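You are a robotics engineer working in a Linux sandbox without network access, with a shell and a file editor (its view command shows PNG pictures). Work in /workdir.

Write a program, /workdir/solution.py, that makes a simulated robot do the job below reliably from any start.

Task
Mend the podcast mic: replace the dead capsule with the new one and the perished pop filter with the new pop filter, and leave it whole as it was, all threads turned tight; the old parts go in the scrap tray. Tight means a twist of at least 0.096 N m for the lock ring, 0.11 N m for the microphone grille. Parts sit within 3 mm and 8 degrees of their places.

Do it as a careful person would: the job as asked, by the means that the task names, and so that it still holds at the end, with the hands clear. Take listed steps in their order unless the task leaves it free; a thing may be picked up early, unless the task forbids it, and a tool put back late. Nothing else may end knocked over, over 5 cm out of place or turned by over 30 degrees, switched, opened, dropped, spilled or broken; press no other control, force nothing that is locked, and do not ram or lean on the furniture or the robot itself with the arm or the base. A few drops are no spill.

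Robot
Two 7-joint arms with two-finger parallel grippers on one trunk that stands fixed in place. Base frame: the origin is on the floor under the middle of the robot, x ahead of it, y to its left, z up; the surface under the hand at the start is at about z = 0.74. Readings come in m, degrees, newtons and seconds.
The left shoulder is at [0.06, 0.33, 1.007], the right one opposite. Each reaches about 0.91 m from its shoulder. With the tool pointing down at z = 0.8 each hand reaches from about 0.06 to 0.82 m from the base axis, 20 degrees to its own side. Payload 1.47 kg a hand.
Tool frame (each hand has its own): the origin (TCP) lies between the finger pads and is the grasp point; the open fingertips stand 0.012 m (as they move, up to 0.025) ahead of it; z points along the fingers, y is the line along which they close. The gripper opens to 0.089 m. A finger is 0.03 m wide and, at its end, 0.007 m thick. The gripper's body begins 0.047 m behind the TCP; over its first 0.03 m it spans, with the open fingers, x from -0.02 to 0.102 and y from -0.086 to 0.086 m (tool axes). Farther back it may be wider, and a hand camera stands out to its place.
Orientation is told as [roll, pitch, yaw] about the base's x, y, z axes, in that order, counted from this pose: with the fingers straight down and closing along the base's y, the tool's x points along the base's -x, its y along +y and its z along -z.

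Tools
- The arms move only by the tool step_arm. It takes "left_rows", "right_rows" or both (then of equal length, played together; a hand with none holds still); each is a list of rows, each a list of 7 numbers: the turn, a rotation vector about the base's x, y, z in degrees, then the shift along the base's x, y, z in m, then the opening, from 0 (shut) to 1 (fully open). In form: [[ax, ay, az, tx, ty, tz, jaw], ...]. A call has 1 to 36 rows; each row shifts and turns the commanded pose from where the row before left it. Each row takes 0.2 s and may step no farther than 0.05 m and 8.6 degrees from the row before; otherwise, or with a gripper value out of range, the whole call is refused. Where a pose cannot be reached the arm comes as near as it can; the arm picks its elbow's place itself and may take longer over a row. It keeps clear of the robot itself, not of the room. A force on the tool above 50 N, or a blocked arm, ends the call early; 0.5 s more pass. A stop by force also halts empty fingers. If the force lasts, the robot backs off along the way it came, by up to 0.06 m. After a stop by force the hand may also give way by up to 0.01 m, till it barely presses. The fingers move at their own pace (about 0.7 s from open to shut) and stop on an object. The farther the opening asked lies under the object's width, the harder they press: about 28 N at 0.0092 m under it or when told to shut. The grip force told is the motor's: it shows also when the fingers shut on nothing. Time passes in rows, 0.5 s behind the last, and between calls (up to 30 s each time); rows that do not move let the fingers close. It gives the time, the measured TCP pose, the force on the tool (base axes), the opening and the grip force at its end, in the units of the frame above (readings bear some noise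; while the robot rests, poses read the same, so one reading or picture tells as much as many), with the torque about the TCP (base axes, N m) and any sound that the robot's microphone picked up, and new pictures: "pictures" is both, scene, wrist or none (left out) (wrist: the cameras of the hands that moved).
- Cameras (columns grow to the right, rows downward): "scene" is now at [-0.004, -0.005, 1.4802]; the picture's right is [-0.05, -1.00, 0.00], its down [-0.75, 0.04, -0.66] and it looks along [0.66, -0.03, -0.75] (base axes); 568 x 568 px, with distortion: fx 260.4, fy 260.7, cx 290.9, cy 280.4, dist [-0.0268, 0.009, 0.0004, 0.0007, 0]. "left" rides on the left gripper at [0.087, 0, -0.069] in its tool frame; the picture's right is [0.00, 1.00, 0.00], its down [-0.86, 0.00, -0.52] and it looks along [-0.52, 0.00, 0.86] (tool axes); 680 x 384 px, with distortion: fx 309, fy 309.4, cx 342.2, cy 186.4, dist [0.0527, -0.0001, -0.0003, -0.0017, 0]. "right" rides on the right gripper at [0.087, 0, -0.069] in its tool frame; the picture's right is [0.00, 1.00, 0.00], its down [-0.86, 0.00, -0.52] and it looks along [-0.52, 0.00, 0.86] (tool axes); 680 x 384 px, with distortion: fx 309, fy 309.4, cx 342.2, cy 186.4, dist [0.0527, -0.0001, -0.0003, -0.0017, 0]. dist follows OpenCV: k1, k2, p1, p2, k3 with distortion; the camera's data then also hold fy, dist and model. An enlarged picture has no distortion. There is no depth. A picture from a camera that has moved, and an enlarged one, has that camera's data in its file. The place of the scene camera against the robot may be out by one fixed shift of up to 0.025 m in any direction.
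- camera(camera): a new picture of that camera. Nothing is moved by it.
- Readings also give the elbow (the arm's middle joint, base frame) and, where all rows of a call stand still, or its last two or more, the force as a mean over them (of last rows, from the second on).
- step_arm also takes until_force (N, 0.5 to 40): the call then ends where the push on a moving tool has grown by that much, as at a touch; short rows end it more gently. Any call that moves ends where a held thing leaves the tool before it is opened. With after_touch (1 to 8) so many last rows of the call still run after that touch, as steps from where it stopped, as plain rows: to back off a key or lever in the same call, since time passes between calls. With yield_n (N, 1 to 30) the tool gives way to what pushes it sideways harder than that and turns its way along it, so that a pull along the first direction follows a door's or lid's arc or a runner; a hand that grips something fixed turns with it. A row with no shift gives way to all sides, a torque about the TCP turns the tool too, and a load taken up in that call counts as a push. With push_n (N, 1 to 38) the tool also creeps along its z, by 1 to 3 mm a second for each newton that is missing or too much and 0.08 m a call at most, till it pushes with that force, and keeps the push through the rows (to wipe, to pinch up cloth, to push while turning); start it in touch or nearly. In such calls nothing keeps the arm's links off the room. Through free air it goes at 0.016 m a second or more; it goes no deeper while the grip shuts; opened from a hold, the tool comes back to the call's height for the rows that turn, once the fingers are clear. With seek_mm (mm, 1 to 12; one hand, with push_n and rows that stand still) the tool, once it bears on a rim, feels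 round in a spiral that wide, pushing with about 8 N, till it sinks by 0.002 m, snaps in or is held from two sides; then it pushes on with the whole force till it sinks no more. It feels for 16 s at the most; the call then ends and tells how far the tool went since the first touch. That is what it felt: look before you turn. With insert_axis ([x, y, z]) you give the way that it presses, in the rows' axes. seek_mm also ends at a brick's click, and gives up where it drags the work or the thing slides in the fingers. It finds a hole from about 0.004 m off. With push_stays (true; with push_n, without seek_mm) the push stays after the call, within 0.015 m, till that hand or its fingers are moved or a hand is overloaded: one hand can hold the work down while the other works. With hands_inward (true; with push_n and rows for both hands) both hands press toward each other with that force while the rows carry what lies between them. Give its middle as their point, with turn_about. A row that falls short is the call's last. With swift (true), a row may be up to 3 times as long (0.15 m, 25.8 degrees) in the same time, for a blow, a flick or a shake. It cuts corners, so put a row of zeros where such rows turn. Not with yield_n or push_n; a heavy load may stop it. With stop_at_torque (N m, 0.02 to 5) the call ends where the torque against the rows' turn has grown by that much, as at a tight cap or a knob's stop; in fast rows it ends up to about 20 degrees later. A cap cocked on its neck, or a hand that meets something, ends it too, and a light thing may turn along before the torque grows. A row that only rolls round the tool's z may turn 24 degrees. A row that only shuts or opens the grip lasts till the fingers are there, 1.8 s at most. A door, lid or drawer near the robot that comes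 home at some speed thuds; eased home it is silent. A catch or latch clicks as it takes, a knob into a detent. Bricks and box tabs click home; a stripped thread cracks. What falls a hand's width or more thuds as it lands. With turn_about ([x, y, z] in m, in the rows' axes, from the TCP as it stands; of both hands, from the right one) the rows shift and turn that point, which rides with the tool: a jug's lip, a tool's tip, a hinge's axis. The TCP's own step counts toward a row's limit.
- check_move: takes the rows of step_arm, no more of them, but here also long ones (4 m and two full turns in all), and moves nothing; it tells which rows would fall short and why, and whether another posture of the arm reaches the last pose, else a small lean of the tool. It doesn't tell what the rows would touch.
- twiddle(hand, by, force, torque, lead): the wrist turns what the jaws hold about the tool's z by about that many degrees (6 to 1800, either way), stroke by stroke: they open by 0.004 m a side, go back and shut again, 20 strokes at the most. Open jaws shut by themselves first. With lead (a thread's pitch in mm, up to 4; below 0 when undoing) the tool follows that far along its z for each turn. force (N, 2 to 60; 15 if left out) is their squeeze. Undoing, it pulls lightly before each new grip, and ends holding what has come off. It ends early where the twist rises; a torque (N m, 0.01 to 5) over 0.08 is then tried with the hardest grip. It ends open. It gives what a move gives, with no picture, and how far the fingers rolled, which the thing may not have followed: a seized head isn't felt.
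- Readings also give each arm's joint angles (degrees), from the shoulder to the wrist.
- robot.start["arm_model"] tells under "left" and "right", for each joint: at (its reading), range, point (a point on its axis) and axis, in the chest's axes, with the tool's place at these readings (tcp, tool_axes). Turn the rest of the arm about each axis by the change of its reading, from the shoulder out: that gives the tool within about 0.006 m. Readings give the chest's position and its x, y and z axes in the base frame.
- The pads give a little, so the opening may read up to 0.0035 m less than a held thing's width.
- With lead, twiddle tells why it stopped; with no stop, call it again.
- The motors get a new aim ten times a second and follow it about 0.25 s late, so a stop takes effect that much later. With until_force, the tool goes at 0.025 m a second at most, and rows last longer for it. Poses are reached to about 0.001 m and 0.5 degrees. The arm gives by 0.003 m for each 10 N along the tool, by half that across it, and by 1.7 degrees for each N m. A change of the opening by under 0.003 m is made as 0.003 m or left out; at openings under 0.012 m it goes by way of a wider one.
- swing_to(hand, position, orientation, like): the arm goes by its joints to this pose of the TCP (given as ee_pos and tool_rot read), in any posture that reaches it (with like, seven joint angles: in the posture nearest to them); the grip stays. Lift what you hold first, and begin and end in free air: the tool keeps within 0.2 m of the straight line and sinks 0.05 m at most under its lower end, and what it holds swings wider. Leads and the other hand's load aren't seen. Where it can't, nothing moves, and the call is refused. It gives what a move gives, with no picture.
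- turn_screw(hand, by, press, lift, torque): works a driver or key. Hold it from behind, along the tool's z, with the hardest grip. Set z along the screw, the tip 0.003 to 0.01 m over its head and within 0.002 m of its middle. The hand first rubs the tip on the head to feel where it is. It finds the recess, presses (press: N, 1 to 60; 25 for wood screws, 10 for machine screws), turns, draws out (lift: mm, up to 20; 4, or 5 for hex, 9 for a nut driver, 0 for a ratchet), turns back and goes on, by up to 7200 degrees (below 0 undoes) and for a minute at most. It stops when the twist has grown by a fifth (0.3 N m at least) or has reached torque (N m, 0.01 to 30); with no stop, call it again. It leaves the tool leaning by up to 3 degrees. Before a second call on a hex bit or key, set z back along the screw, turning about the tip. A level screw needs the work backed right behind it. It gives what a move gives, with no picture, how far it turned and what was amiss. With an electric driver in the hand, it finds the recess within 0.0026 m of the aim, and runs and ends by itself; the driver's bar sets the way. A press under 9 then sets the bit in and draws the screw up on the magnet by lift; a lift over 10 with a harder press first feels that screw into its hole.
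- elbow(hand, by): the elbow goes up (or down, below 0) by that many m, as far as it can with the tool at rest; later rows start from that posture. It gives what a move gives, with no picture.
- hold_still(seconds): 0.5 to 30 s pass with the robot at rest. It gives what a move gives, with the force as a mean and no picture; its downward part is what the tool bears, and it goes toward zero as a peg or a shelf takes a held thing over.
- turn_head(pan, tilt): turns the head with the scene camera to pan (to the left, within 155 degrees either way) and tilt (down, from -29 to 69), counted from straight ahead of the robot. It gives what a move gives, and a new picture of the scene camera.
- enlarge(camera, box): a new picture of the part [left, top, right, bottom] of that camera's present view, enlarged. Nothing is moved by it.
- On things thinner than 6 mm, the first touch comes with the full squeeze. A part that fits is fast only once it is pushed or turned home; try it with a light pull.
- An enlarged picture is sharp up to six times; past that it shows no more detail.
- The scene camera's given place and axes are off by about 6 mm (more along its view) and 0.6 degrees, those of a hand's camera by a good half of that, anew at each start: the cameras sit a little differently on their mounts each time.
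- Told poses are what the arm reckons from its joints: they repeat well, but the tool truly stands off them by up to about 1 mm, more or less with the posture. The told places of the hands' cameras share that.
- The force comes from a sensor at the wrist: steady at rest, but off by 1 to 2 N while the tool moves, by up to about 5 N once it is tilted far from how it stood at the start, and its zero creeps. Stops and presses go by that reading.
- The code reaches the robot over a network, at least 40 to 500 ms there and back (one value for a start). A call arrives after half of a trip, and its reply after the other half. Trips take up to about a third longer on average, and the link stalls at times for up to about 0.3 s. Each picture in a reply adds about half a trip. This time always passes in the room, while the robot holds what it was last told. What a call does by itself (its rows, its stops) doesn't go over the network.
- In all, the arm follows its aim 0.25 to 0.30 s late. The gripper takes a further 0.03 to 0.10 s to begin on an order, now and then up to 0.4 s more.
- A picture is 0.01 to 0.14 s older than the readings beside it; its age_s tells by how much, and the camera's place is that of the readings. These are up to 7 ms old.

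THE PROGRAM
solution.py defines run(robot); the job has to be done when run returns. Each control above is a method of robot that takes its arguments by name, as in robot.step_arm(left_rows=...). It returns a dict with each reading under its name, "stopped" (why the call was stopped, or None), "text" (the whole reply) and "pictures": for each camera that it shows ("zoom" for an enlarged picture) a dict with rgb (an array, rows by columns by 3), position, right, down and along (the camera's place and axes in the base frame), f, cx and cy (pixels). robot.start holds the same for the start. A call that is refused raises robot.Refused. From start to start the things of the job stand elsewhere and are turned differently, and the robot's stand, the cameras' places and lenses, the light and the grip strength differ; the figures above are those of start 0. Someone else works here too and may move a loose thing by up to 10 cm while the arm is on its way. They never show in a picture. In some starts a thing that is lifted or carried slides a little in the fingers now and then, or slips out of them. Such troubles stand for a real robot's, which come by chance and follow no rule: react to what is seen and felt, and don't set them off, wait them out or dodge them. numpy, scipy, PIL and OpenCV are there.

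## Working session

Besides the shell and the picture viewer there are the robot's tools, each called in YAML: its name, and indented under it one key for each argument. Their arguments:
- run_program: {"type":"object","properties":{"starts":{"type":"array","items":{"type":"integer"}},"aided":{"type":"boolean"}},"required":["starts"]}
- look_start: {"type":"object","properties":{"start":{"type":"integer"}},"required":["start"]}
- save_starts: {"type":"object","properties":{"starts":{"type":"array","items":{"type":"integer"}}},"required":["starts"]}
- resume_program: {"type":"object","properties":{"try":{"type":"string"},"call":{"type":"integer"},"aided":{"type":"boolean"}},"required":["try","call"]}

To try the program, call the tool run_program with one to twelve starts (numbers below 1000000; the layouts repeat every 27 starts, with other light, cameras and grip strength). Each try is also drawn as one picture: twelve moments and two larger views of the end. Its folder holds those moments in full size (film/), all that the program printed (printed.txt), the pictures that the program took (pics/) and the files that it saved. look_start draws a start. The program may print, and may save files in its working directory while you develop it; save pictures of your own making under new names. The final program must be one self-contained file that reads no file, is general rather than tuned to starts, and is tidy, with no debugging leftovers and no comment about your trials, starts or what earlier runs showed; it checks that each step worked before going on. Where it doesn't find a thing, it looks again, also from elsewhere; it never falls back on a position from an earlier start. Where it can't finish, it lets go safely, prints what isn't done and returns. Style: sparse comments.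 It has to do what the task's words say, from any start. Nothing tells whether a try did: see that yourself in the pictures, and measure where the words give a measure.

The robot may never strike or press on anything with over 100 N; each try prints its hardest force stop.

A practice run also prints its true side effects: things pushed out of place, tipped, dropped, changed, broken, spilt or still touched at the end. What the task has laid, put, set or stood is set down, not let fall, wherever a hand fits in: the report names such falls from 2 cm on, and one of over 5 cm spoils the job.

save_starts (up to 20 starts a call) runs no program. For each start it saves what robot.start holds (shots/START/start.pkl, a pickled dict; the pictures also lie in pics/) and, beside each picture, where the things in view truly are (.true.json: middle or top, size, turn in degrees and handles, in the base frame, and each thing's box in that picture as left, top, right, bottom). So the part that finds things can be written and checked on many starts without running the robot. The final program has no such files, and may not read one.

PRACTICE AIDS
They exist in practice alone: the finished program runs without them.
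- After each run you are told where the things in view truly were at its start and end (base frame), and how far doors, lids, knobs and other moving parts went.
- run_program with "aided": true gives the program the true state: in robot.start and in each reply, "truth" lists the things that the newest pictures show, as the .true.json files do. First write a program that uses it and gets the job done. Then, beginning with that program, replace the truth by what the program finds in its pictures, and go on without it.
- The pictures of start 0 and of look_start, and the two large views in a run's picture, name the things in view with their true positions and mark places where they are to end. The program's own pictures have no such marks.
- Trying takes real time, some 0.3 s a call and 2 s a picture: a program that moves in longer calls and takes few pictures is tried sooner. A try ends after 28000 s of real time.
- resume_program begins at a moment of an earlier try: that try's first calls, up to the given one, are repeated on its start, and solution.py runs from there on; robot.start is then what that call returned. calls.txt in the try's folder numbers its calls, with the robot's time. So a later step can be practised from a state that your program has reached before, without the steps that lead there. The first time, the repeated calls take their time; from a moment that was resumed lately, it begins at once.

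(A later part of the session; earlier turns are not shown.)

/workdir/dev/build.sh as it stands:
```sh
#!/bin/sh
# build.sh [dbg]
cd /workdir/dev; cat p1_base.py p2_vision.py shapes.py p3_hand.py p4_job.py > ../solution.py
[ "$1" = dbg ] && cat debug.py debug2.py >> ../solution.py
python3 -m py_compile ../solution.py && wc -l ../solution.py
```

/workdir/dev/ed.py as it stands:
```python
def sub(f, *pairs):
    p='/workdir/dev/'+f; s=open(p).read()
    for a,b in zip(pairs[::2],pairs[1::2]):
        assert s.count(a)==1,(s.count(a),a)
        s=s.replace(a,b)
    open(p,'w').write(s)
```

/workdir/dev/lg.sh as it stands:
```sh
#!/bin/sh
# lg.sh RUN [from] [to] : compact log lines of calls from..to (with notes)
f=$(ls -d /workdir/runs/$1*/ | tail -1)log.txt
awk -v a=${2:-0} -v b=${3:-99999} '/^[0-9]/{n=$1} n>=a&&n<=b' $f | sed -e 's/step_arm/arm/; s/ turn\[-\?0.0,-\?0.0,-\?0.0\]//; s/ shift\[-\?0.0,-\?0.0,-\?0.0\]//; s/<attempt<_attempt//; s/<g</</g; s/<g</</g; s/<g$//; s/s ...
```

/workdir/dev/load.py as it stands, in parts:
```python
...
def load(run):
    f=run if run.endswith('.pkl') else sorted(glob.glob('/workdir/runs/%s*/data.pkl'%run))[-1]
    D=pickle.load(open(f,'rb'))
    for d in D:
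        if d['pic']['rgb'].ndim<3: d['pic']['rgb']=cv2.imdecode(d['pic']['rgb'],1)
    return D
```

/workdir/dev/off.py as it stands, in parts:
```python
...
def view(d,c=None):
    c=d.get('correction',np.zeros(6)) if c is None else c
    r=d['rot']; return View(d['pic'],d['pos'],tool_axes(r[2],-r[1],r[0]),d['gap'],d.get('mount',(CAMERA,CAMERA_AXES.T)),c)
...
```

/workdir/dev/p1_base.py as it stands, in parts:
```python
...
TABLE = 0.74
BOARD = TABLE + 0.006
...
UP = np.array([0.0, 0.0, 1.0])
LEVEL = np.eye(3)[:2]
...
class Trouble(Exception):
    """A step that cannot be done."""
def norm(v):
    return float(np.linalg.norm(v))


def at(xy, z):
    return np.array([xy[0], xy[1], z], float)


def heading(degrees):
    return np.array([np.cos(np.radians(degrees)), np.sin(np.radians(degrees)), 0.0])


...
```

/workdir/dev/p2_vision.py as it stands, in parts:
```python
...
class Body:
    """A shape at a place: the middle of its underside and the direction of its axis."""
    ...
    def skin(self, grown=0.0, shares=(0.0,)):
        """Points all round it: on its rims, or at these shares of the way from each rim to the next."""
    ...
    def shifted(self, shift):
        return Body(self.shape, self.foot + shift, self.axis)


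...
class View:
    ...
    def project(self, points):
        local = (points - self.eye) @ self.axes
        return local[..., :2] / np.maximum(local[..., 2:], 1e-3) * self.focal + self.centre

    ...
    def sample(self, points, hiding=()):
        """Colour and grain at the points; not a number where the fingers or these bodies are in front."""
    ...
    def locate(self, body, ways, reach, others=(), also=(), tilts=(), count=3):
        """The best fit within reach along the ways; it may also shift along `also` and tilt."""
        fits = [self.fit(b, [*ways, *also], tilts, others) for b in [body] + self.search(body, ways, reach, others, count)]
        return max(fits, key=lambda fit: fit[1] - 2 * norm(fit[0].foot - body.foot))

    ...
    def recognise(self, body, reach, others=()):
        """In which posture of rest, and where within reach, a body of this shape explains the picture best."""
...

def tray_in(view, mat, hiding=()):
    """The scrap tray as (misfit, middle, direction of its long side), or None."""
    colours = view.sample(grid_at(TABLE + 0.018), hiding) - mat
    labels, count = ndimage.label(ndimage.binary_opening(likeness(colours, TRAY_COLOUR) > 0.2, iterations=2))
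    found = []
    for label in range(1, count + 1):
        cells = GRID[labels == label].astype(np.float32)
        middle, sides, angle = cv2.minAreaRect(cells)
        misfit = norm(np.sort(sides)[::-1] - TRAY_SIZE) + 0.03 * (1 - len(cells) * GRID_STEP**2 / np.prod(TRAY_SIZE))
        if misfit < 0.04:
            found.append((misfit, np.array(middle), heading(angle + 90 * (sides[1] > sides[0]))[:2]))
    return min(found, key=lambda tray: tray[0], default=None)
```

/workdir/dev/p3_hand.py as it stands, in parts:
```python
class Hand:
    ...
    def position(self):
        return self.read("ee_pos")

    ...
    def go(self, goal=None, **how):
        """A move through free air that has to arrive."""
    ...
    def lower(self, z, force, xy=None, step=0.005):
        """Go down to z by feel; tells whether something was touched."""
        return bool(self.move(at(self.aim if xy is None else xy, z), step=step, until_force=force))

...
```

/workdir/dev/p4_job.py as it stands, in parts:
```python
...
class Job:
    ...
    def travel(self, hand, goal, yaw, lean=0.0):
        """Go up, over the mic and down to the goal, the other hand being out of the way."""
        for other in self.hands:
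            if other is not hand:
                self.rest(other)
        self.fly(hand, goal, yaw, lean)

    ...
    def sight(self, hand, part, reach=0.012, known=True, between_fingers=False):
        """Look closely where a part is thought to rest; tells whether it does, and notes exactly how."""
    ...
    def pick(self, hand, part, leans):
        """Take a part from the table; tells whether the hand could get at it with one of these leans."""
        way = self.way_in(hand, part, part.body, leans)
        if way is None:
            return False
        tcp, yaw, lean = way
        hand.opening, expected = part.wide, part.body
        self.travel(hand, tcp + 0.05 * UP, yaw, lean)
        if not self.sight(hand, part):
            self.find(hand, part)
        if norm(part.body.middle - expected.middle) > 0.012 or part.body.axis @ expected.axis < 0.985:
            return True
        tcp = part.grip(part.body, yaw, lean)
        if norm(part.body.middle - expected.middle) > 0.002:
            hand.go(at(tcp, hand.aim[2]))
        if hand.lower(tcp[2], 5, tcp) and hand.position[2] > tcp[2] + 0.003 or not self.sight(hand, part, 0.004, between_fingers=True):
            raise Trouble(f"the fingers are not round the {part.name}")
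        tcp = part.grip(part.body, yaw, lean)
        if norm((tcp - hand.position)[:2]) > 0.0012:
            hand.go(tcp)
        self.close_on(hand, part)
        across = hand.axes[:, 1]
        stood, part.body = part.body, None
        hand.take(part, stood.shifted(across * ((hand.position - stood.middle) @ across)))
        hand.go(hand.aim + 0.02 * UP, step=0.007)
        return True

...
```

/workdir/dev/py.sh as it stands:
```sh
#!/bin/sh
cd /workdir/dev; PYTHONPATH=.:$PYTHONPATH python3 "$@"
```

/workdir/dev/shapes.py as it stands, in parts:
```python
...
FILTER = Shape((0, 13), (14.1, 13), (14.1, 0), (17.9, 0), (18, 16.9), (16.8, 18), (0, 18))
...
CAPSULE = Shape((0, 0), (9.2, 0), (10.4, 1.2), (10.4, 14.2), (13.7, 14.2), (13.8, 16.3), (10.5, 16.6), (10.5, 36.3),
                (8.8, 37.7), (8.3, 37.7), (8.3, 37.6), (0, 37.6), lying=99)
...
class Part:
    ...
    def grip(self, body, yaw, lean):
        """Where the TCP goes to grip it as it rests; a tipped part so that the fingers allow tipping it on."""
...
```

View /workdir/pics/a.png

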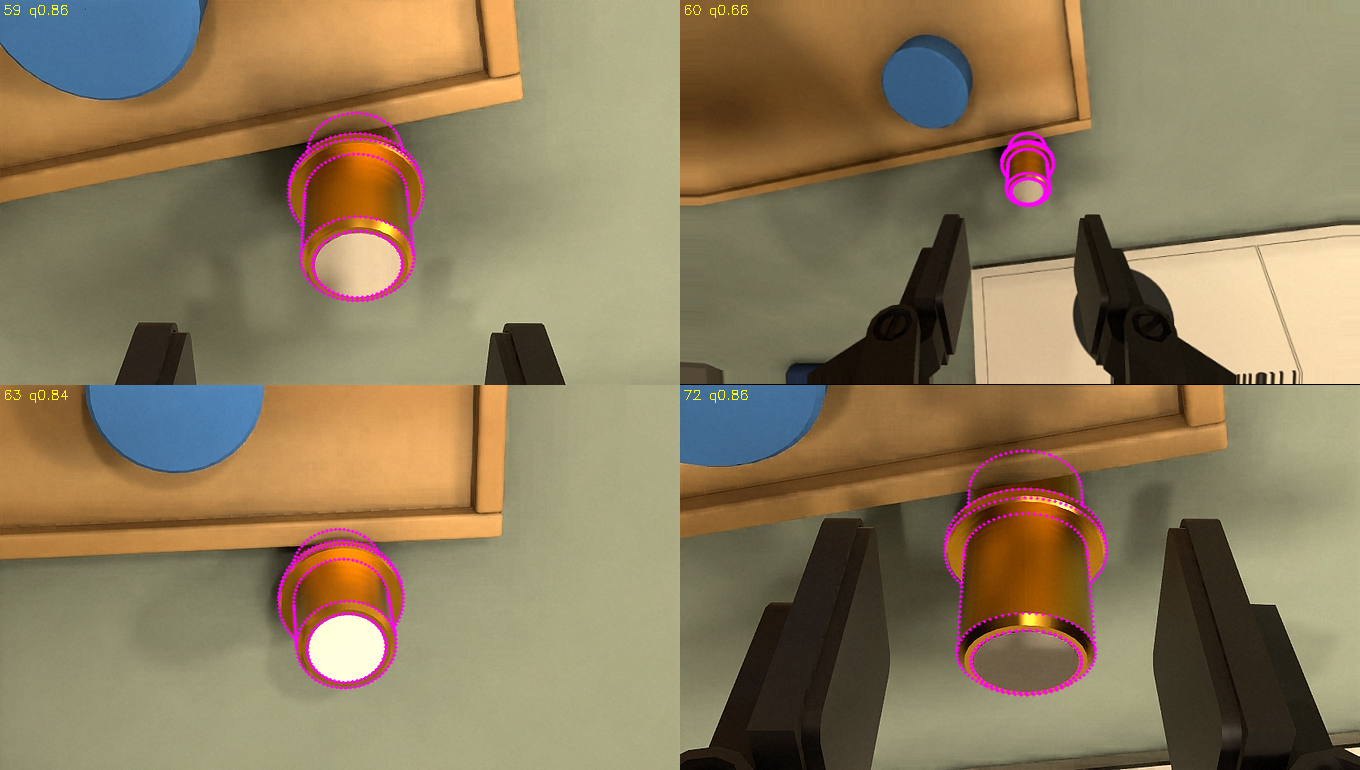

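```bash
cd /workdir/dev; sed -n 250,282p p4_job.py; cat ed.py
```

```text
        """Look closely where a part is thought to rest; tells whether it does, and notes exactly how."""
        def fits(body, quality):
            lenient = part is self.grille or body.posture != "upright" and (part.soft or between_fingers)
            return quality > (0.45 if lenient else 0.6)

        view = hand.zoom(part.body.middle, max(part.shape.radius, part.shape.height / 2) + reach + 0.008)
        others = self.in_view(hand, part)
        body, quality = view.locate(part.body, LEVEL, reach, others, tilts=part.body.swivel)
        if not between_fingers and (part.upset or not fits(body, quality)):
            (body, quality), known = view.recognise(part.body, reach, others), False
        radius = 0.005 + np.linalg.norm((body.skin() - body.middle)[:, :2], axis=1).max()
        ring = np.array([at(body.middle, body.bottom) + radius * heading(a) for a in range(0, 360, 15)])
        around = view.sample(ring, [body]) - hand.mat
        level = BOARD if np.sum(around[:, 0] > 0.2) > np.sum(around[:, 0] <= 0.2) else TABLE
        if abs(level - body.bottom) > 0.003:
            ray = body.middle - view.eye
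            body, quality = view.fit(body.shifted(ray * (level - body.bottom) / ray[2]), LEVEL, body.swivel, others)
        known = known or view.evidence(body, others) > 3 and self.looks_like(hand, view, part, body)
        if not (known and fits(body, quality)):
            return False
        part.body, part.upset = body, part.upset or body.posture != "upright"
        return True

    def spot(self, hand, part):
        """Look for a part from where the hand is; tells whether it was found."""
        part.body = None
        view = hand.look()
        self.note_table(hand, view)
        found = spots(view, hand.mat, part, TABLE + part.shape.height / 2, self.in_view(hand))
        found = [spot for spot in found if self.from_edge(spot[1]) > -0.015]
        if part.near is not None:
            found.sort(key=lambda spot: norm(spot[1] - part.near) - spot[0])
        for _, xy in found[:4]:
def sub(f, *pairs):
    p='/workdir/dev/'+f; s=open(p).read()
    for a,b in zip(pairs[::2],pairs[1::2]):
        assert s.count(a)==1,(s.count(a),a)
        s=s.replace(a,b)
    open(p,'w').write(s)
```

```bash
cd /workdir/dev; cat > /tmp/e.py <<'EOF'
from ed import sub
sub('p4_job.py',
'''        body, quality = view.locate(part.body, LEVEL, reach, others, tilts=part.body.swivel)
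        if not between_fingers and (part.upset or not fits(body, quality)):
            (body, quality), known = view.recognise(part.body, reach, others), False
        radius = 0.005 + np.linalg.norm((body.skin() - body.middle)[:, :2], axis=1).max()
        ring = np.array([at(body.middle, body.bottom) + radius * heading(a) for a in range(0, 360, 15)])
        around = view.sample(ring, [body]) - hand.mat
        level = BOARD if np.sum(around[:, 0] > 0.2) > np.sum(around[:, 0] <= 0.2) else TABLE
        if abs(level - body.bottom) > 0.003:
            ray = body.middle - view.eye
            body, quality = view.fit(body.shifted(ray * (level - body.bottom) / ray[2]), LEVEL, body.swivel, others)
''',
'''        found = view.locate(part.body, LEVEL, reach, others, tilts=part.body.swivel)
        body, quality = on_its_level(view, hand.mat, *found, others)
        if not between_fingers and (part.upset or not fits(body, quality)):
            body, quality = on_its_level(view, hand.mat, *view.recognise(part.body, reach, others), others)
            known = False
''',
'''        tcp = part.grip(part.body, yaw, lean)
        if norm(part.body.middle - expected.middle) > 0.002:
            hand.go(at(tcp, hand.aim[2]))
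        if hand.lower(tcp[2], 5, tcp) and hand.position[2] > tcp[2] + 0.003 or not self.sight(hand, part, 0.004, between_fingers=True):
            raise Trouble(f"the fingers are not round the {part.name}")
''',
'''        tcp = part.grip(part.body, yaw, lean)
        if norm(tcp + 0.05 * UP - hand.aim) > 0.0025:
            self.travel(hand, tcp + 0.05 * UP, yaw, lean)
        blocked = hand.lower(tcp[2], 5, tcp) and hand.position[2] > tcp[2] + 0.003
        if blocked or not self.sight(hand, part, 0.004, between_fingers=True):
            raise Trouble(f"the fingers are not round the {part.name}")
''')
sub('p2_vision.py',
'''def tray_in(view''',
'''def on_its_level(view, mat, body, quality, others):
    """A fit anew: on the mat or on the board, by the colour round the body and by which of them fits better."""
    radius = 0.005 + np.linalg.norm((body.skin() - body.middle)[:, :2], axis=1).max()
    ring = np.array([at(body.middle, body.bottom) + radius * heading(a) for a in range(0, 360, 15)])
    warmth = view.sample(ring, [body])[:, 0] - mat[0]
    wood = np.sum(warmth > 0.2) / max(1, np.isfinite(warmth).sum())
    ray, fits = body.middle - view.eye, []
    for level, share in ((TABLE, 1 - wood), (BOARD, wood)):
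        if abs(level - body.bottom) < 0.003:
            fits.append((quality + 0.15 * share, body, quality))
        elif share > 0.1:
            fit = view.fit(body.shifted(ray * (level - body.bottom) / ray[2]), LEVEL, body.swivel, others)
            fits.append((fit[1] + 0.15 * share, *fit))
    return max(fits, key=lambda fit: fit[0])[1:]


def tray_in(view''')
EOF
./py.sh /tmp/e.py && ./build.sh dbg && cat > /tmp/v.py <<'EOF'
from off import *
import re
for run in ('061_start15','061_start14','061_start13','061_start12'):
    D=load(run)
    for i,d in enumerate(D):
        if 'sight' not in d['tag']: continue
        for name,shape in (('new capsule',CAPSULE),('new pop filter',FILTER)):
            t=d['truth'].get(name)
            if not t: continue
            v=view(d); c=np.array(t['centre'])
            if c[2]>0.78 or not np.all(np.abs(v.project(c)-[340,190])<[120,110]): continue
            out=[]
            for lev in (TABLE,BOARD):
                b=Body(shape,at(c,lev))
                b,q=v.locate(b,LEVEL,0.012)
                b2,q2=on_its_level(v,d['mat'],b,q,[])
                out.append('%.3f q%.2f -> %.3f q%.2f err%s'%(lev,q,b2.bottom,q2,np.round((b2.middle-c)*1000,1)))
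            print(run,i,name,'z%.3f'%d['pos'][2],'true %.3f'%(c[2]-shape.height/2),' | '.join(out))
EOF
./py.sh /tmp/v.py
```

```text
1484 ../solution.py
061_start15 10 new capsule z1.030 true 0.740 0.740 q0.81 -> 0.740 q0.81 err[-3.  -3.  -0.1] | 0.746 q0.80 -> 0.740 q0.81 err[-3.  -3.  -0.1]
061_start15 10 new pop filter z1.030 true 0.746 0.740 q0.79 -> 0.746 q0.97 err[-3.  -2.9  0. ] | 0.746 q0.97 -> 0.746 q0.97 err[-3.  -2.9  0. ]
061_start15 12 new pop filter z1.030 true 0.746 0.740 q0.79 -> 0.746 q0.97 err[-3.  -2.9  0. ] | 0.746 q0.97 -> 0.746 q0.97 err[-3.  -2.9  0. ]
061_start15 59 new capsule z0.833 true 0.740 0.740 q0.86 -> 0.740 q0.86 err[ 0.5 -0.6 -0.1] | 0.746 q0.59 -> 0.740 q0.85 err[ 0.5 -0.6 -0.1]
061_start15 61 new capsule z0.833 true 0.740 0.740 q0.86 -> 0.740 q0.86 err[ 0.3 -0.6 -0.1] | 0.746 q0.59 -> 0.740 q0.86 err[ 0.3 -0.6 -0.1]
061_start15 63 new capsule z0.999 true 0.740 0.740 q0.84 -> 0.740 q0.84 err[ 0.8 -0.5 -0.1] | 0.746 q0.70 -> 0.740 q0.84 err[ 0.8 -0.5 -0.1]
061_start15 64 new capsule z0.840 true 0.740 0.740 q0.83 -> 0.740 q0.83 err[-0.5 -0.4 -0.1] | 0.746 q0.55 -> 0.740 q0.83 err[-0.6 -0.4 -0.1]
061_start15 66 new capsule z0.840 true 0.740 0.740 q0.83 -> 0.740 q0.83 err[-0.5 -0.5 -0.1] | 0.746 q0.55 -> 0.740 q0.83 err[-0.5 -0.5 -0.1]
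061_start15 69 new capsule z1.000 true 0.740 0.740 q0.82 -> 0.740 q0.82 err[ 0.2 -0.6 -0.1] | 0.746 q0.67 -> 0.740 q0.82 err[ 0.2 -0.6 -0.1]
061_start15 70 new capsule z0.850 true 0.740 0.740 q0.87 -> 0.740 q0.87 err[ 0.  -0.7 -0.1] | 0.746 q0.68 -> 0.740 q0.87 err[ 0.  -0.7 -0.1]
061_start15 71 new capsule z0.841 true 0.740 0.740 q0.85 -> 0.740 q0.85 err[ 0.4 -0.5 -0.1] | 0.746 q0.57 -> 0.740 q0.85 err[ 0.4 -0.5 -0.1]
061_start15 72 new capsule z0.790 true 0.740 0.740 q0.86 -> 0.740 q0.86 err[-0.  -0.4 -0.1] | 0.746 q0.59 -> 0.740 q0.79 err[-0.5 -0.4 -0.1]
061_start15 73 new capsule z0.840 true 0.740 0.740 q0.83 -> 0.740 q0.83 err[-0.3 -0.3 -0.1] | 0.746 q0.57 -> 0.740 q0.83 err[-0.4 -0.3 -0.1]
061_start15 75 new capsule z0.840 true 0.740 0.740 q0.84 -> 0.740 q0.84 err[-0.4 -0.3 -0.1] | 0.746 q0.57 -> 0.740 q0.84 err[-0.4 -0.3 -0.1]
061_start15 77 new capsule z1.001 true 0.740 0.740 q0.83 -> 0.740 q0.83 err[ 0.9 -0.3 -0.1] | 0.746 q0.70 -> 0.740 q0.83 err[ 0.8 -0.3 -0.1]
061_start15 78 new capsule z0.855 true 0.740 0.740 q0.87 -> 0.740 q0.87 err[ 0.5 -0.4 -0.1] | 0.746 q0.67 -> 0.740 q0.87 err[ 0.5 -0.4 -0.1]
061_start15 79 new capsule z0.840 true 0.740 0.740 q0.86 -> 0.740 q0.86 err[ 0.5 -0.8 -0.1] | 0.746 q0.58 -> 0.740 q0.86 err[ 0.5 -0.8 -0.1]
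061_start15 81 new capsule z0.840 true 0.740 0.740 q0.86 -> 0.740 q0.86 err[ 0.5 -0.8 -0.1] | 0.746 q0.58 -> 0.740 q0.85 err[ 0.5 -0.8 -0.1]
061_start15 83 new capsule z1.001 true 0.740 0.740 q0.85 -> 0.740 q0.85 err[ 2.1 -0.3 -0.1] | 0.746 q0.74 -> 0.740 q0.85 err[ 2.1 -0.3 -0.1]
061_start15 84 new capsule z0.859 true 0.740 0.740 q0.87 -> 0.740 q0.87 err[ 0.3 -0.5 -0.1] | 0.746 q0.67 -> 0.740 q0.87 err[ 0.3 -0.5 -0.1]
061_start15 85 new capsule z0.841 true 0.740 0.740 q0.87 -> 0.740 q0.87 err[ 0.5 -0.5 -0.1] | 0.746 q0.59 -> 0.740 q0.87 err[ 0.5 -0.6 -0.1]
061_start15 86 new capsule z0.790 true 0.740 0.740 q0.83 -> 0.740 q0.83 err[-0.2 -0.3 -0.1] | 0.746 q0.58 -> 0.740 q0.79 err[-0.7 -0.3 -0.1]
061_start14 10 new capsule z1.030 true 0.746 0.740 q0.77 -> 0.746 q0.84 err[ 7.5 -1.8 -0.1] | 0.746 q0.83 -> 0.746 q0.83 err[ 7.5 -1.8 -0.1]
061_start14 12 new pop filter z1.030 true 0.746 0.740 q0.56 -> 0.746 q0.82 err[ 5.2 -5.4  0. ] | 0.746 q0.82 -> 0.746 q0.82 err[ 5.2 -5.4  0. ]
061_start14 61 new capsule z0.840 true 0.746 0.740 q0.75 -> 0.746 q0.89 err[ 0.5 -0.8 -0.1] | 0.746 q0.89 -> 0.746 q0.89 err[ 0.5 -0.8 -0.1]
061_start14 62 new capsule z0.790 true 0.746 0.740 q0.71 -> 0.746 q0.91 err[ 0.6 -1.1 -0.1] | 0.746 q0.91 -> 0.746 q0.91 err[ 0.6 -1.1 -0.1]
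061_start14 65 new capsule z0.833 true 0.740 0.740 q0.90 -> 0.740 q0.90 err[ 1.8  0.  -0.1] | 0.746 q0.68 -> 0.740 q0.89 err[ 1.9  0.1 -0.1]
061_start14 67 new capsule z0.834 true 0.740 0.740 q0.90 -> 0.740 q0.90 err[ 0.5  0.9 -0.1] | 0.746 q0.64 -> 0.740 q0.89 err[ 0.5  1.  -0.1]
061_start14 68 new capsule z0.784 true 0.740 0.740 q0.89 -> 0.740 q0.89 err[ 0.2  0.7 -0.1] | 0.746 q0.63 -> 0.740 q0.89 err[ 0.2  0.7 -0.1]
061_start14 87 new pop filter z0.825 true 0.746 0.740 q0.54 -> 0.746 q0.97 err[ 0.1 -1.2  0. ] | 0.746 q0.98 -> 0.746 q0.98 err[ 0.1 -1.2  0. ]
061_start14 88 new pop filter z0.775 true 0.746 0.740 q0.59 -> 0.746 q0.94 err[-0.3 -1.1  0. ] | 0.746 q0.95 -> 0.746 q0.95 err[-0.3 -1.1  0. ]
061_start14 91 new pop filter z0.816 true 0.740 0.740 q0.98 -> 0.740 q0.98 err[ 1.8 -0.5  0. ] | 0.746 q0.54 -> 0.740 q0.98 err[ 1.8 -0.5  0. ]
061_start14 93 new pop filter z0.819 true 0.740 0.740 q0.93 -> 0.740 q0.93 err[0.2 0.8 0. ] | 0.746 q0.49 -> 0.740 q0.93 err[0.2 0.8 0. ]
061_start14 94 new pop filter z0.769 true 0.740 0.740 q0.95 -> 0.740 q0.95 err[-0.   1.1  0. ] | 0.746 q0.54 -> 0.740 q0.95 err[-0.   1.1  0. ]
061_start13 10 new capsule z1.029 true 0.746 0.740 q0.81 -> 0.746 q0.81 err[-1.  -5.7 -0.1] | 0.746 q0.81 -> 0.746 q0.81 err[-1.1 -5.7 -0.1]
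061_start13 12 new pop filter z1.029 true 0.746 0.740 q0.79 -> 0.746 q0.97 err[-0.9 -4.   0. ] | 0.746 q0.97 -> 0.746 q0.97 err[-0.9 -4.   0. ]
061_start13 71 new capsule z0.839 true 0.746 0.740 q0.73 -> 0.746 q0.88 err[-0.7 -1.7 -0.1] | 0.746 q0.88 -> 0.746 q0.88 err[-0.7 -1.7 -0.1]
061_start13 72 new capsule z0.790 true 0.746 0.740 q0.66 -> 0.746 q0.88 err[-0.9 -1.7 -0.1] | 0.746 q0.89 -> 0.746 q0.89 err[-0.9 -1.7 -0.1]
061_start13 91 new pop filter z0.825 true 0.746 0.740 q0.54 -> 0.746 q0.98 err[-0.7 -0.8  0. ] | 0.746 q0.98 -> 0.746 q0.98 err[-0.7 -0.8  0. ]
061_start13 92 new pop filter z0.775 true 0.746 0.740 q0.55 -> 0.746 q0.98 err[-0.8 -0.8  0. ] | 0.746 q0.98 -> 0.746 q0.98 err[-0.8 -0.8  0. ]
061_start12 10 new capsule z1.030 true 0.746 0.740 q0.82 -> 0.746 q0.88 err[ 0.6 -2.2 -0.1] | 0.746 q0.89 -> 0.746 q0.89 err[ 0.6 -2.2 -0.1]
061_start12 12 new pop filter z1.030 true 0.746 0.740 q0.83 -> 0.746 q0.95 err[-0.3 -2.9  0. ] | 0.746 q0.95 -> 0.746 q0.95 err[-0.3 -2.9  0. ]
061_start12 71 new capsule z0.840 true 0.746 0.740 q0.76 -> 0.746 q0.89 err[-1.2  0.2 -0.1] | 0.746 q0.89 -> 0.746 q0.89 err[-1.2  0.2 -0.1]
061_start12 72 new capsule z0.789 true 0.746 0.740 q0.75 -> 0.746 q0.90 err[-1.2  0.3 -0.1] | 0.746 q0.90 -> 0.746 q0.90 err[-1.2  0.3 -0.1]
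061_start12 91 new pop filter z0.826 true 0.746 0.740 q0.69 -> 0.746 q0.98 err[-1.9 -0.1  0. ] | 0.746 q0.98 -> 0.746 q0.98 err[-1.9 -0.1  0. ]
061_start12 92 new pop filter z0.775 true 0.746 0.740 q0.79 -> 0.746 q0.98 err[-1.6  0.3  0. ] | 0.746 q0.98 -> 0.746 q0.98 err[-1.6  0.3  0. ]
```

run_program:
  starts: [15,16,17,18,19]
  aided: true

```text
start 15: the program ran to its end; ended at 825 s after 395 calls; force stops 0; side effects: none; picture: runs/062_start15/film.png
truly, at the start (base frame, m): podcast mic middle [0.643, 0.018, 0.795], turned -50.0 degrees; new capsule middle [0.796, -0.171, 0.759], turned -102.0 degrees; new pop filter middle [0.743, -0.204, 0.755], turned 94.0 degrees; foam windshield middle [0.643, 0.018, 0.875], turned -50.0 degrees; microphone grille middle [0.643, 0.018, 0.86], turned -50.0 degrees; scrap top [0.744, 0.24, 0.744], turned -71.0 degrees
truly, at the end (base frame, m): podcast mic middle [0.643, 0.018, 0.795], turned -50.0 degrees; foam windshield middle [0.643, 0.019, 0.875], turned -48.0 degrees; lock ring middle [0.643, 0.018, 0.854], turned -102.0 degrees; microphone grille middle [0.643, 0.018, 0.86], turned 135.0 degrees; dead capsule middle [0.745, 0.267, 0.763], turned 43.0 degrees; perished pop filter middle [0.751, 0.219, 0.753], turned -22.0 degrees; scrap top [0.744, 0.24, 0.744], turned -71.0 degrees; spares board middle [0.7, -0.295, 0.745], turned -90.0 degrees
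The mic is mended.
t 825 calls 396 cpu 35

start 16: the program ran to its end; ended at 725 s after 433 calls; force stops 0; side effects: none; picture: runs/062_start16/film.png
truly, at the start (base frame, m): podcast mic middle [0.525, -0.063, 0.795], turned -129.0 degrees; new capsule middle [0.527, -0.282, 0.765], turned 34.0 degrees; new pop filter middle [0.481, -0.398, 0.755], turned 147.0 degrees; foam windshield middle [0.525, -0.063, 0.875], turned -129.0 degrees; microphone grille middle [0.525, -0.063, 0.86], turned -129.0 degrees; scrap top [0.542, 0.228, 0.744], turned -73.0 degrees; scrap tray middle [0.542, 0.228, 0.752], turned -73.0 degrees; spares board middle [0.531, -0.386, 0.745], turned -77.0 degrees
truly, at the end (base frame, m): podcast mic middle [0.525, -0.063, 0.795], turned -129.0 degrees; resonator cap middle [0.525, -0.063, 0.872], turned -129.0 degrees; foam windshield middle [0.525, -0.063, 0.875], turned -129.0 degrees; microphone grille middle [0.525, -0.063, 0.86], turned 10.0 degrees; dead capsule middle [0.551, 0.212, 0.763], turned -104.0 degrees; perished pop filter middle [0.511, 0.237, 0.753], turned -104.0 degrees; scrap top [0.543, 0.228, 0.744], turned -73.0 degrees; spares board middle [0.533, -0.385, 0.745], turned -78.0 degrees; scrap tray middle [0.543, 0.228, 0.752], turned -73.0 degrees; red tour t-shirt middle [0.55, 0.651, 0.781], its own corners (two of the hem, then the upper outer ends) [[0.414, 0.695, 0.742], [0.55, 0.669, 0.741], [0.464, 0.574, 0.743], [0.48, 0.729, 0.741]], the middle of its top edge [0.689, 0.642, 0.749], 13% lying open
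Trouble: the perished pop filter slipped out of the fingers
Trouble: the new pop filter does not go onto the mic
The mic is mended.
t 725 calls 434 cpu 36

start 17: the program ran to its end; ended at 535 s after 290 calls; force stops 0; side effects: none; picture: runs/062_start17/film.png
truly, at the start (base frame, m): podcast mic middle [0.675, -0.074, 0.795], turned -47.0 degrees; new capsule middle [0.589, -0.396, 0.765], turned 101.0 degrees; new pop filter middle [0.592, -0.305, 0.755], turned 11.0 degrees; foam windshield middle [0.675, -0.074, 0.875], turned -47.0 degrees; microphone grille middle [0.675, -0.074, 0.86], turned -47.0 degrees; scrap top [0.718, 0.164, 0.744], turned -105.0 degrees; spares board middle [0.646, -0.376, 0.745], turned -87.0 degrees; scrap tray middle [0.718, 0.164, 0.752], turned -105.0 degrees
truly, at the end (base frame, m): podcast mic middle [0.675, -0.074, 0.795], turned -47.0 degrees; new capsule middle [0.675, -0.074, 0.855], turned 141.0 degrees; damping ring middle [0.675, -0.073, 0.857], turned -47.0 degrees; resonator cap middle [0.58, 0.138, 0.745], turned -18.0 degrees; new pop filter middle [0.592, -0.304, 0.755], turned 11.0 degrees; foam windshield middle [0.585, 0.045, 0.768], turned -43.0 degrees; lock ring middle [0.643, -0.183, 0.75], turned 35.0 degrees; microphone grille middle [0.558, -0.15, 0.773], turned 79.0 degrees; dead capsule middle [0.709, 0.147, 0.763], turned -38.0 degrees; perished pop filter middle [0.729, 0.205, 0.753], turned 59.0 degrees; scrap top [0.719, 0.164, 0.744], turned -105.0 degrees; spares board middle [0.646, -0.376, 0.745], turned -87.0 degrees; red tour t-shirt middle [0.65, 0.601, 0.781], its own corners (two of the hem, then the upper outer ends) [[0.514, 0.645, 0.742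], [0.65, 0.619, 0.741], [0.564, 0.524, 0.743], [0.58, 0.68, 0.741]], the middle of its top edge [0.789, 0.592, 0.749], 13% lying open
Trouble: the fingers are not round the lock ring
Trouble: the fingers are not round the lock ring
Trouble: the fingers are not round the lock ring
Trouble: the fingers are not round the lock ring
Trouble: the fingers are not round the lock ring
Trouble: the fingers are not round the lock ring
Not done: fit the lock ring; fit the resonator cap; fit the new pop filter; fit the grille; fit the foam windshield
t 535 calls 291 cpu 21

start 18: the program ran to its end; ended at 125 s after 80 calls; force stops 0; side effects: mc shield is still touched; picture: runs/062_start18/film.png
truly, at the start (base frame, m): podcast mic middle [0.567, -0.109, 0.795], turned -73.0 degrees; new capsule middle [0.616, -0.231, 0.759], turned -111.0 degrees; new pop filter middle [0.625, -0.373, 0.755], turned -53.0 degrees; foam windshield middle [0.567, -0.109, 0.875], turned -73.0 degrees; microphone grille middle [0.567, -0.109, 0.86], turned -73.0 degrees; scrap top [0.532, 0.153, 0.744], turned -112.0 degrees; scrap tray middle [0.532, 0.153, 0.752], turned -112.0 degrees; spares board middle [0.611, -0.403, 0.745], turned -87.0 degrees
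truly, at the end (base frame, m): podcast mic middle [0.567, -0.109, 0.795], turned -73.0 degrees; new capsule middle [0.616, -0.231, 0.759], turned -111.0 degrees; foam windshield middle [0.4, -0.381, 1.028], turned -96.0 degrees; microphone grille middle [0.567, -0.109, 0.86], turned -73.0 degrees; scrap top [0.532, 0.153, 0.744], turned -112.0 degrees; spares board middle [0.611, -0.403, 0.745], turned -87.0 degrees; scrap tray middle [0.532, 0.153, 0.752], turned -112.0 degrees; red tour t-shirt middle [0.6, 0.601, 0.781], its own corners (two of the hem, then the upper outer ends) [[0.464, 0.645, 0.742], [0.6, 0.619, 0.741], [0.514, 0.524, 0.743], [0.53, 0.679, 0.741]], the middle of its top edge [0.739, 0.592, 0.749], 13% lying open
Trouble: the right hand did not get to [0.63  0.021 0.935]
Trouble: the right hand did not get to [0.63  0.021 0.937]
Trouble: the right hand did not get to [0.63  0.021 0.937]
Trouble: the right hand did not get to [0.63  0.021 0.936]
Trouble: the right hand did not get to [0.63  0.021 0.936]
Trouble: the right hand did not get to [0.63  0.021 0.936]
Trouble: the right hand did not get to [0.63  0.021 0.936]
Trouble: the right hand did not get to [0.63  0.021 0.937]
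Trouble: the right hand did not get to [0.63  0.021 0.936]
Trouble: the right hand did not get to [0.63  0.021 0.936]
Trouble: the right hand did not get to [0.63  0.021 0.937]
Trouble: the right hand did not get to [0.63  0.021 0.937]
Not done: take off the foam windshield; take off the grille; take off the perished pop filter; take off the resonator cap; take off the lock ring; take off the damping ring; take off the dead capsule; scrap the dead capsule; scrap the perished pop filter; fit the new capsule; fit the damping ring; fit the lock ring; fit the resonator cap; fit the new pop filter; fit the grille; fit the foam windshield
t 125 calls 81 cpu 9

start 19: the program ran to its end; ended at 484 s after 282 calls; force stops 0; side effects: none; picture: runs/062_start19/film.png
truly, at the start (base frame, m): podcast mic middle [0.566, 0.013, 0.795], turned -151.0 degrees; new capsule middle [0.609, -0.253, 0.765], turned 166.0 degrees; new pop filter middle [0.554, -0.353, 0.755], turned -179.0 degrees; foam windshield middle [0.566, 0.013, 0.875], turned -151.0 degrees; microphone grille middle [0.566, 0.013, 0.86], turned -151.0 degrees; scrap top [0.544, 0.274, 0.744], turned -126.0 degrees; scrap tray middle [0.544, 0.274, 0.752], turned -126.0 degrees
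truly, at the end (base frame, m): podcast mic middle [0.567, 0.012, 0.795], turned -148.0 degrees; new capsule middle [0.609, -0.254, 0.765], turned 166.0 degrees; damping ring middle [0.438, 0.067, 0.744], turned -143.0 degrees; resonator cap middle [0.528, -0.116, 0.745], turned -171.0 degrees; new pop filter middle [0.554, -0.354, 0.755], turned -179.0 degrees; foam windshield middle [0.682, -0.089, 0.768], turned -176.0 degrees; lock ring middle [0.46, -0.074, 0.75], turned 114.0 degrees; microphone grille middle [0.494, 0.132, 0.773], turned -9.0 degrees; dead capsule middle [0.638, -0.061, 0.753], turned -90.0 degrees; perished pop filter middle [0.585, 0.132, 0.749], turned -134.0 degrees; scrap top [0.544, 0.274, 0.744], turned -126.0 degrees; scrap tray middle [0.544, 0.274, 0.752], turned -126.0 degrees; spares board middle [0.585, -0.303, 0.745], turned -80.0 degrees
Trouble: the lock ring slipped out of the fingers
Trouble: the lock ring does not come off its thread
Trouble: the dead capsule slipped out of the fingers
Trouble: the dead capsule is out of reach
Trouble: the dead capsule is out of reach
Trouble: the dead capsule is out of reach
Trouble: the dead capsule is out of reach
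Trouble: the dead capsule is out of reach
Not done: scrap the dead capsule; scrap the perished pop filter; fit the new capsule; fit the damping ring; fit the lock ring; fit the resonator cap; fit the new pop filter; fit the grille; fit the foam windshield
t 484 calls 283 cpu 50
```

```bash
cd /workdir/dev
echo 18; W=260 ./lg.sh 062_start18 20 45; echo; echo 17; grep -n "not round" ../runs/062_start17/log.txt | head -2; grep -B12 -m1 "not round" ../runs/062_start17/log.txt | cut -c1-260;  grep SIGHT ../runs/062_start17/log.txt | grep lock | cut -c1-220
```

```text
18
20 27.5 arm L n6 turn[-0.1,-0.0,90.0] shift[0.0,0.0,-0.3] jaw0.0890 -> p[0.5656,-0.109,0.9549] r[0.2,0.0,154.3] F[0.1,-0.1,0.2] M[0.0,0.01,0.0] gap0.0888 g0.0 j[60,50,-41,53,31,85,3] @move<go<fly<travel<calibrate
21 27.5 enlarge L box=[110,0,572,261] pic15 @zoom<calibrate<get_ready
# CALIB left [-0.3188, 0.8733, -0.2656, 3.148, -2.9422] [0.5669, -0.1093] true [0.567, -0.109, 0.795] yaw -73.0 q0.95 d[0.0, 0.0, -0.4] t0.0 | q0.98 d[1.2, -1.0, -0.4] t0.0 | q0.93 d[1.8, -0.1, -0.6] t0.0 | apart [ 0.2 -0. ]
22 32.5 arm L n10 turn[0.1,-0.0,-188.4] jaw0.0890 -> p[0.5649,-0.1089,0.9551] r[0.1,-0.2,-34.4] F[0.0,0.0,-0.1] M[-0.01,0.0,0.0] gap0.0888 g0.0 j[44,44,-7,55,4,80,-175] @move<go<fly<rest<travel<calibrate
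23 36.8 arm L n17 turn[0.0,0.1,49.3] shift[-165.5,489.1,75.0] jaw0.0890 -> p[0.3992,0.3802,1.0295] r[0.1,0.2,15.1] F[-0.2,-0.4,0.0] M[0.05,-0.03,-0.01] gap0.0888 g0.0 j[24,-30,-26,131,-13,76,-161] @move<go<fly<rest<travel<calibrate
24 38.8 elbow R by=0.3 -> p[0.4,-0.3804,1.03] r[0.0,0.0,-0.1] F[0.0,0.0,0.0] M[-0.01,0.0,0.0] gap0.0888 g0.0 j[-15,-26,6,132,3,75,169] EXTRA {'right hand out of reach,approached as far as the arm can': 'row 1'} @raise_elbow<fly<travel<calibrate<get_ready
25 42.0 arm R n11 turn[0.0,0.0,8.6] shift[166.9,271.1,-75.0] jaw0.0890 -> p[0.5668,-0.1088,0.9549] r[-0.1,0.1,8.4] F[0.0,0.1,0.1] M[-0.02,0.0,0.0] gap0.0888 g0.0 j[-100,-38,106,96,38,76,171] @move<go<fly<travel<calibrate
26 42.0 enlarge R box=[110,0,571,261] pic16 @zoom<calibrate<get_ready
27 43.8 elbow R by=0.3 -> p[0.5667,-0.1091,0.955] r[-0.1,0.1,8.3] F[0.2,0.0,0.0] M[0.0,0.04,0.0] gap0.0888 g0.1 j[-104,-32,114,96,30,72,175] EXTRA {'right hand out of reach,approached as far as the arm can': 'row 1'} @raise_elbow<fly<travel<calibrate<get_ready
28 46.0 arm R n6 turn[0.1,-0.1,-89.8] shift[0.2,-0.2,0.0] jaw0.0890 -> p[0.5667,-0.1088,0.9548] r[0.2,-0.4,-13.8] F[0.3,-0.1,-0.1] M[0.02,0.04,-0.01] gap0.0888 g0.1 j[-104,-85,65,92,84,114,175] EXTRA {'right hand out of reach,approached as far as the arm can':
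29 46.0 enlarge R box=[109,0,571,260] pic17 @zoom<calibrate<get_ready
30 47.7 elbow R by=0.3 -> p[0.5667,-0.1086,0.9547] r[0.2,-0.3,-13.8] F[0.0,0.0,0.1] M[0.0,0.01,0.0] gap0.0888 g0.0 j[-104,-85,65,92,84,114,175] EXTRA {'right hand out of reach,approached as far as the arm can': 'row 1'} @raise_elbow<fly<travel<calibrate<get_re
31 48.9 arm R n9 turn[-0.1,0.3,-157.7] shift[0.2,-0.7,0.3] jaw0.0890 -> p[0.5668,-0.1088,0.9546] r[0.1,0.2,-13.8] F[0.0,-0.1,-0.3] M[0.01,0.01,0.0] gap0.0888 g0.1 j[-105,-86,65,92,85,115,175] EXTRA {'right hand out of reach,approached as far as the arm can': '
32 48.9 enlarge R box=[109,1,570,261] pic18 @zoom<calibrate<get_ready
# CALIB right [6.0314, 3.7792, -4.7495, 6.6169, -5.1222] [0.5656, -0.1088] true [0.567, -0.109, 0.795] yaw -73.0 q0.93 d[3.9, -1.4, -4.9] t0.0 | q0.94 d[3.1, -3.3, -5.1] t0.0 | q0.94 d[2.8, -3.2, -5.2] t0.0 | apart [ 0.1 -0.1]
# ==== STEP take_off foam windshield t 48.9 call 33
33 53.5 arm R n9 turn[-0.2,0.1,180.0] jaw0.0738 -> p[0.5669,-0.1084,0.9546] r[-0.5,0.3,166.4] F[-0.5,0.1,-0.1] M[0.01,-0.06,0.02] gap0.0739 g0.1 j[-103,-82,68,93,82,111,-5] @move<go<fly<travel<go_over_mic
34 55.9 elbow R by=0.3 -> p[0.5669,-0.1095,0.9554] r[-0.4,0.3,166.2] F[0.2,-0.4,-0.1] M[0.05,0.05,0.02] gap0.0739 g0.1 j[-124,-20,142,98,13,66,28] EXTRA {'right hand out of reach,approached as far as the arm can': 'row 1'} @raise_elbow<fly<travel<go_over_mic<p
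35 61.1 arm R n22 turn[-0.3,0.4,-157.6] shift[-1.3,0.7,-15.4] jaw0.0738 -> p[0.5656,-0.1082,0.9392] r[0.2,-0.2,8.5] F[0.1,0.1,-0.1] M[-0.02,0.01,0.0] gap0.0739 g0.1 j[-103,-32,114,99,32,70,174] @move<go<fly<travel<go_over_mic
36 61.1 enlarge R box=[167,24,504,214] pic19 @zoom<go_over_mic<pull_off<take_off<attempt
# MIC [0.5656, -0.1087] true [0.567, -0.109, 0.795] yaw -73.0 q0.85 d[0.0, 0.1, 0.0] t0.0
37 65.6 arm R n15 turn[-0.2,0.1,0.0] shift[0.0,-0.4,-65.4] jaw0.0738 until_force=6 -> p[0.5658,-0.1085,0.8738] r[-0.3,0.0,8.6] F[0.0,0.3,-0.1] M[-0.04,0.01,0.01] gap0.0739 g0.1 j[-102,-42,112,102,43,66,168] @move<lower<pull_off<take_off
38 66.9 arm R n1 jaw0.0554 -> p[0.5658,-0.1088,0.8746] r[-0.3,0.0,8.6] F[0.1,0.0,0.2] M[-0.01,0.01,0.0] gap0.0556 g1.0 j[-102,-42,112,103,43,66,168] @jaws<close_on<pull_off<take_off
39 69.8 arm R n10 shift[0.0,0.0,49.0] jaw0.0554 -> p[0.5658,-0.1082,0.923] r[-0.3,0.0,8.6] F[0.0,-0.1,-0.3] M[0.01,0.0,0.0] gap0.0556 g1.7 j[-101,-39,109,99,38,71,170] @move<pull_off<take_off<_attempt2
40 71.1 arm R n2 shift[0.0,0.0,15.0] jaw0.0554 -> p[0.5655,-0.1083,0.9376] r[-0.3,0.0,8.6] F[0.1,0.0,-0.2] M[0.0,0.01,0.01] gap0.0556 g1.0 j[-100,-38,108,98,38,73,171] @move<go<pull_off<take_off
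41 71.1 enlarge R box=[60,78,601,384] pic20 @zoom<inspect<pull_off<take_off<attempt
# INSPECT foam windshield True held [0.0, 0.2, 29.8] err[-0.5, 0.7, -0.7] tilt0 q0.83 d[1.2, 0.2, 6.5] t2.5 | col[0.36, -0.59, -1.12, 0.03] n131 True
42 73.2 elbow R by=0.3 -> p[0.5656,-0.1084,0.9375] r[-0.4,0.0,8.6] F[0.1,-0.2,-0.1] M[0.03,0.02,0.0] gap0.0556 g1.3 j[-104,-32,116,99,30,69,175] EXTRA {'right hand out of reach,approached as far as the arm can': 'row 1'} @raise_elbow<fly<travel<set_down<park
43 76.3 arm R n7 turn[0.4,0.1,-2.0] shift[64.4,129.4,-2.7] jaw0.0554 -> p[0.6212,0.0023,0.9364] r[0.3,0.0,6.9] F[0.1,0.1,0.0] M[-0.02,0.01,0.0] gap0.0556 g1.0 j[-115,-81,73,62,90,109,175] EXTRA {'right hand out of reach,approached as far as the arm can': 'row 
44 78.4 arm R n3 turn[-0.3,-0.0,-0.3] shift[8.8,18.7,-1.6] jaw0.0554 -> p[0.6206,0.0056,0.9352] r[-0.1,0.1,7.4] F[0.4,-0.3,-0.6] M[0.03,0.04,0.01] gap0.0556 g0.7 j[-115,-81,73,61,90,110,175] EXTRA {'right hand out of reach,approached as far as the arm can': 'r
# !! park raised the right hand did not get to [0.63  0.021 0.935]
45 78.4 enlarge R box=[64,82,597,384] pic21 @zoom<inspect<recover
# INSPECT foam windshield True held [-0.0, 0.2, 31.3] err[-1.4, 0.6, -1.6] tilt0 q0.85 d[1.1, 0.1, 6.7] t2.0 | col[0.35, -0.57, -1.1, 0.04] n140 True

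17
# SIGHT lock ring True upright 0 [0.6425, -0.1826, 0.7506] err[-0.5, 0.4, 0.6] tilt0 q0.86 d[0.1, 0.4, 0.0] t0.0
# SIGHT lock ring True upright 0 [0.643, -0.1825, 0.7506] err[0.0, 0.5, 0.6] tilt0 q0.89 d[0.5, 0.2, 0.0] t0.0
# SIGHT lock ring True upright 0 [0.6429, -0.183, 0.7506] err[-0.1, -0.0, 0.6] tilt0 q0.88 d[-0.1, -0.5, 0.0] t0.0
# SIGHT lock ring True upright 0 [0.6428, -0.1827, 0.7506] err[-0.2, 0.3, 0.6] tilt0 q0.87 d[-0.1, 0.3, 0.0] t0.0
# SIGHT lock ring True upright 0 [0.6428, -0.1828, 0.7506] err[-0.2, 0.2, 0.6] tilt0 q0.87 d[-0.1, -0.1, 0.0] t0.0
# SIGHT lock ring True upright 0 [0.6432, -0.1828, 0.7506] err[0.2, 0.2, 0.6] tilt0 q0.87 d[0.4, -0.1, 0.0] t0.0
# SIGHT lock ring True upright 0 [0.643, -0.1826, 0.7506] err[-0.0, 0.4, 0.6] tilt0 q0.87 d[-0.2, 0.2, 0.0] t0.0
```

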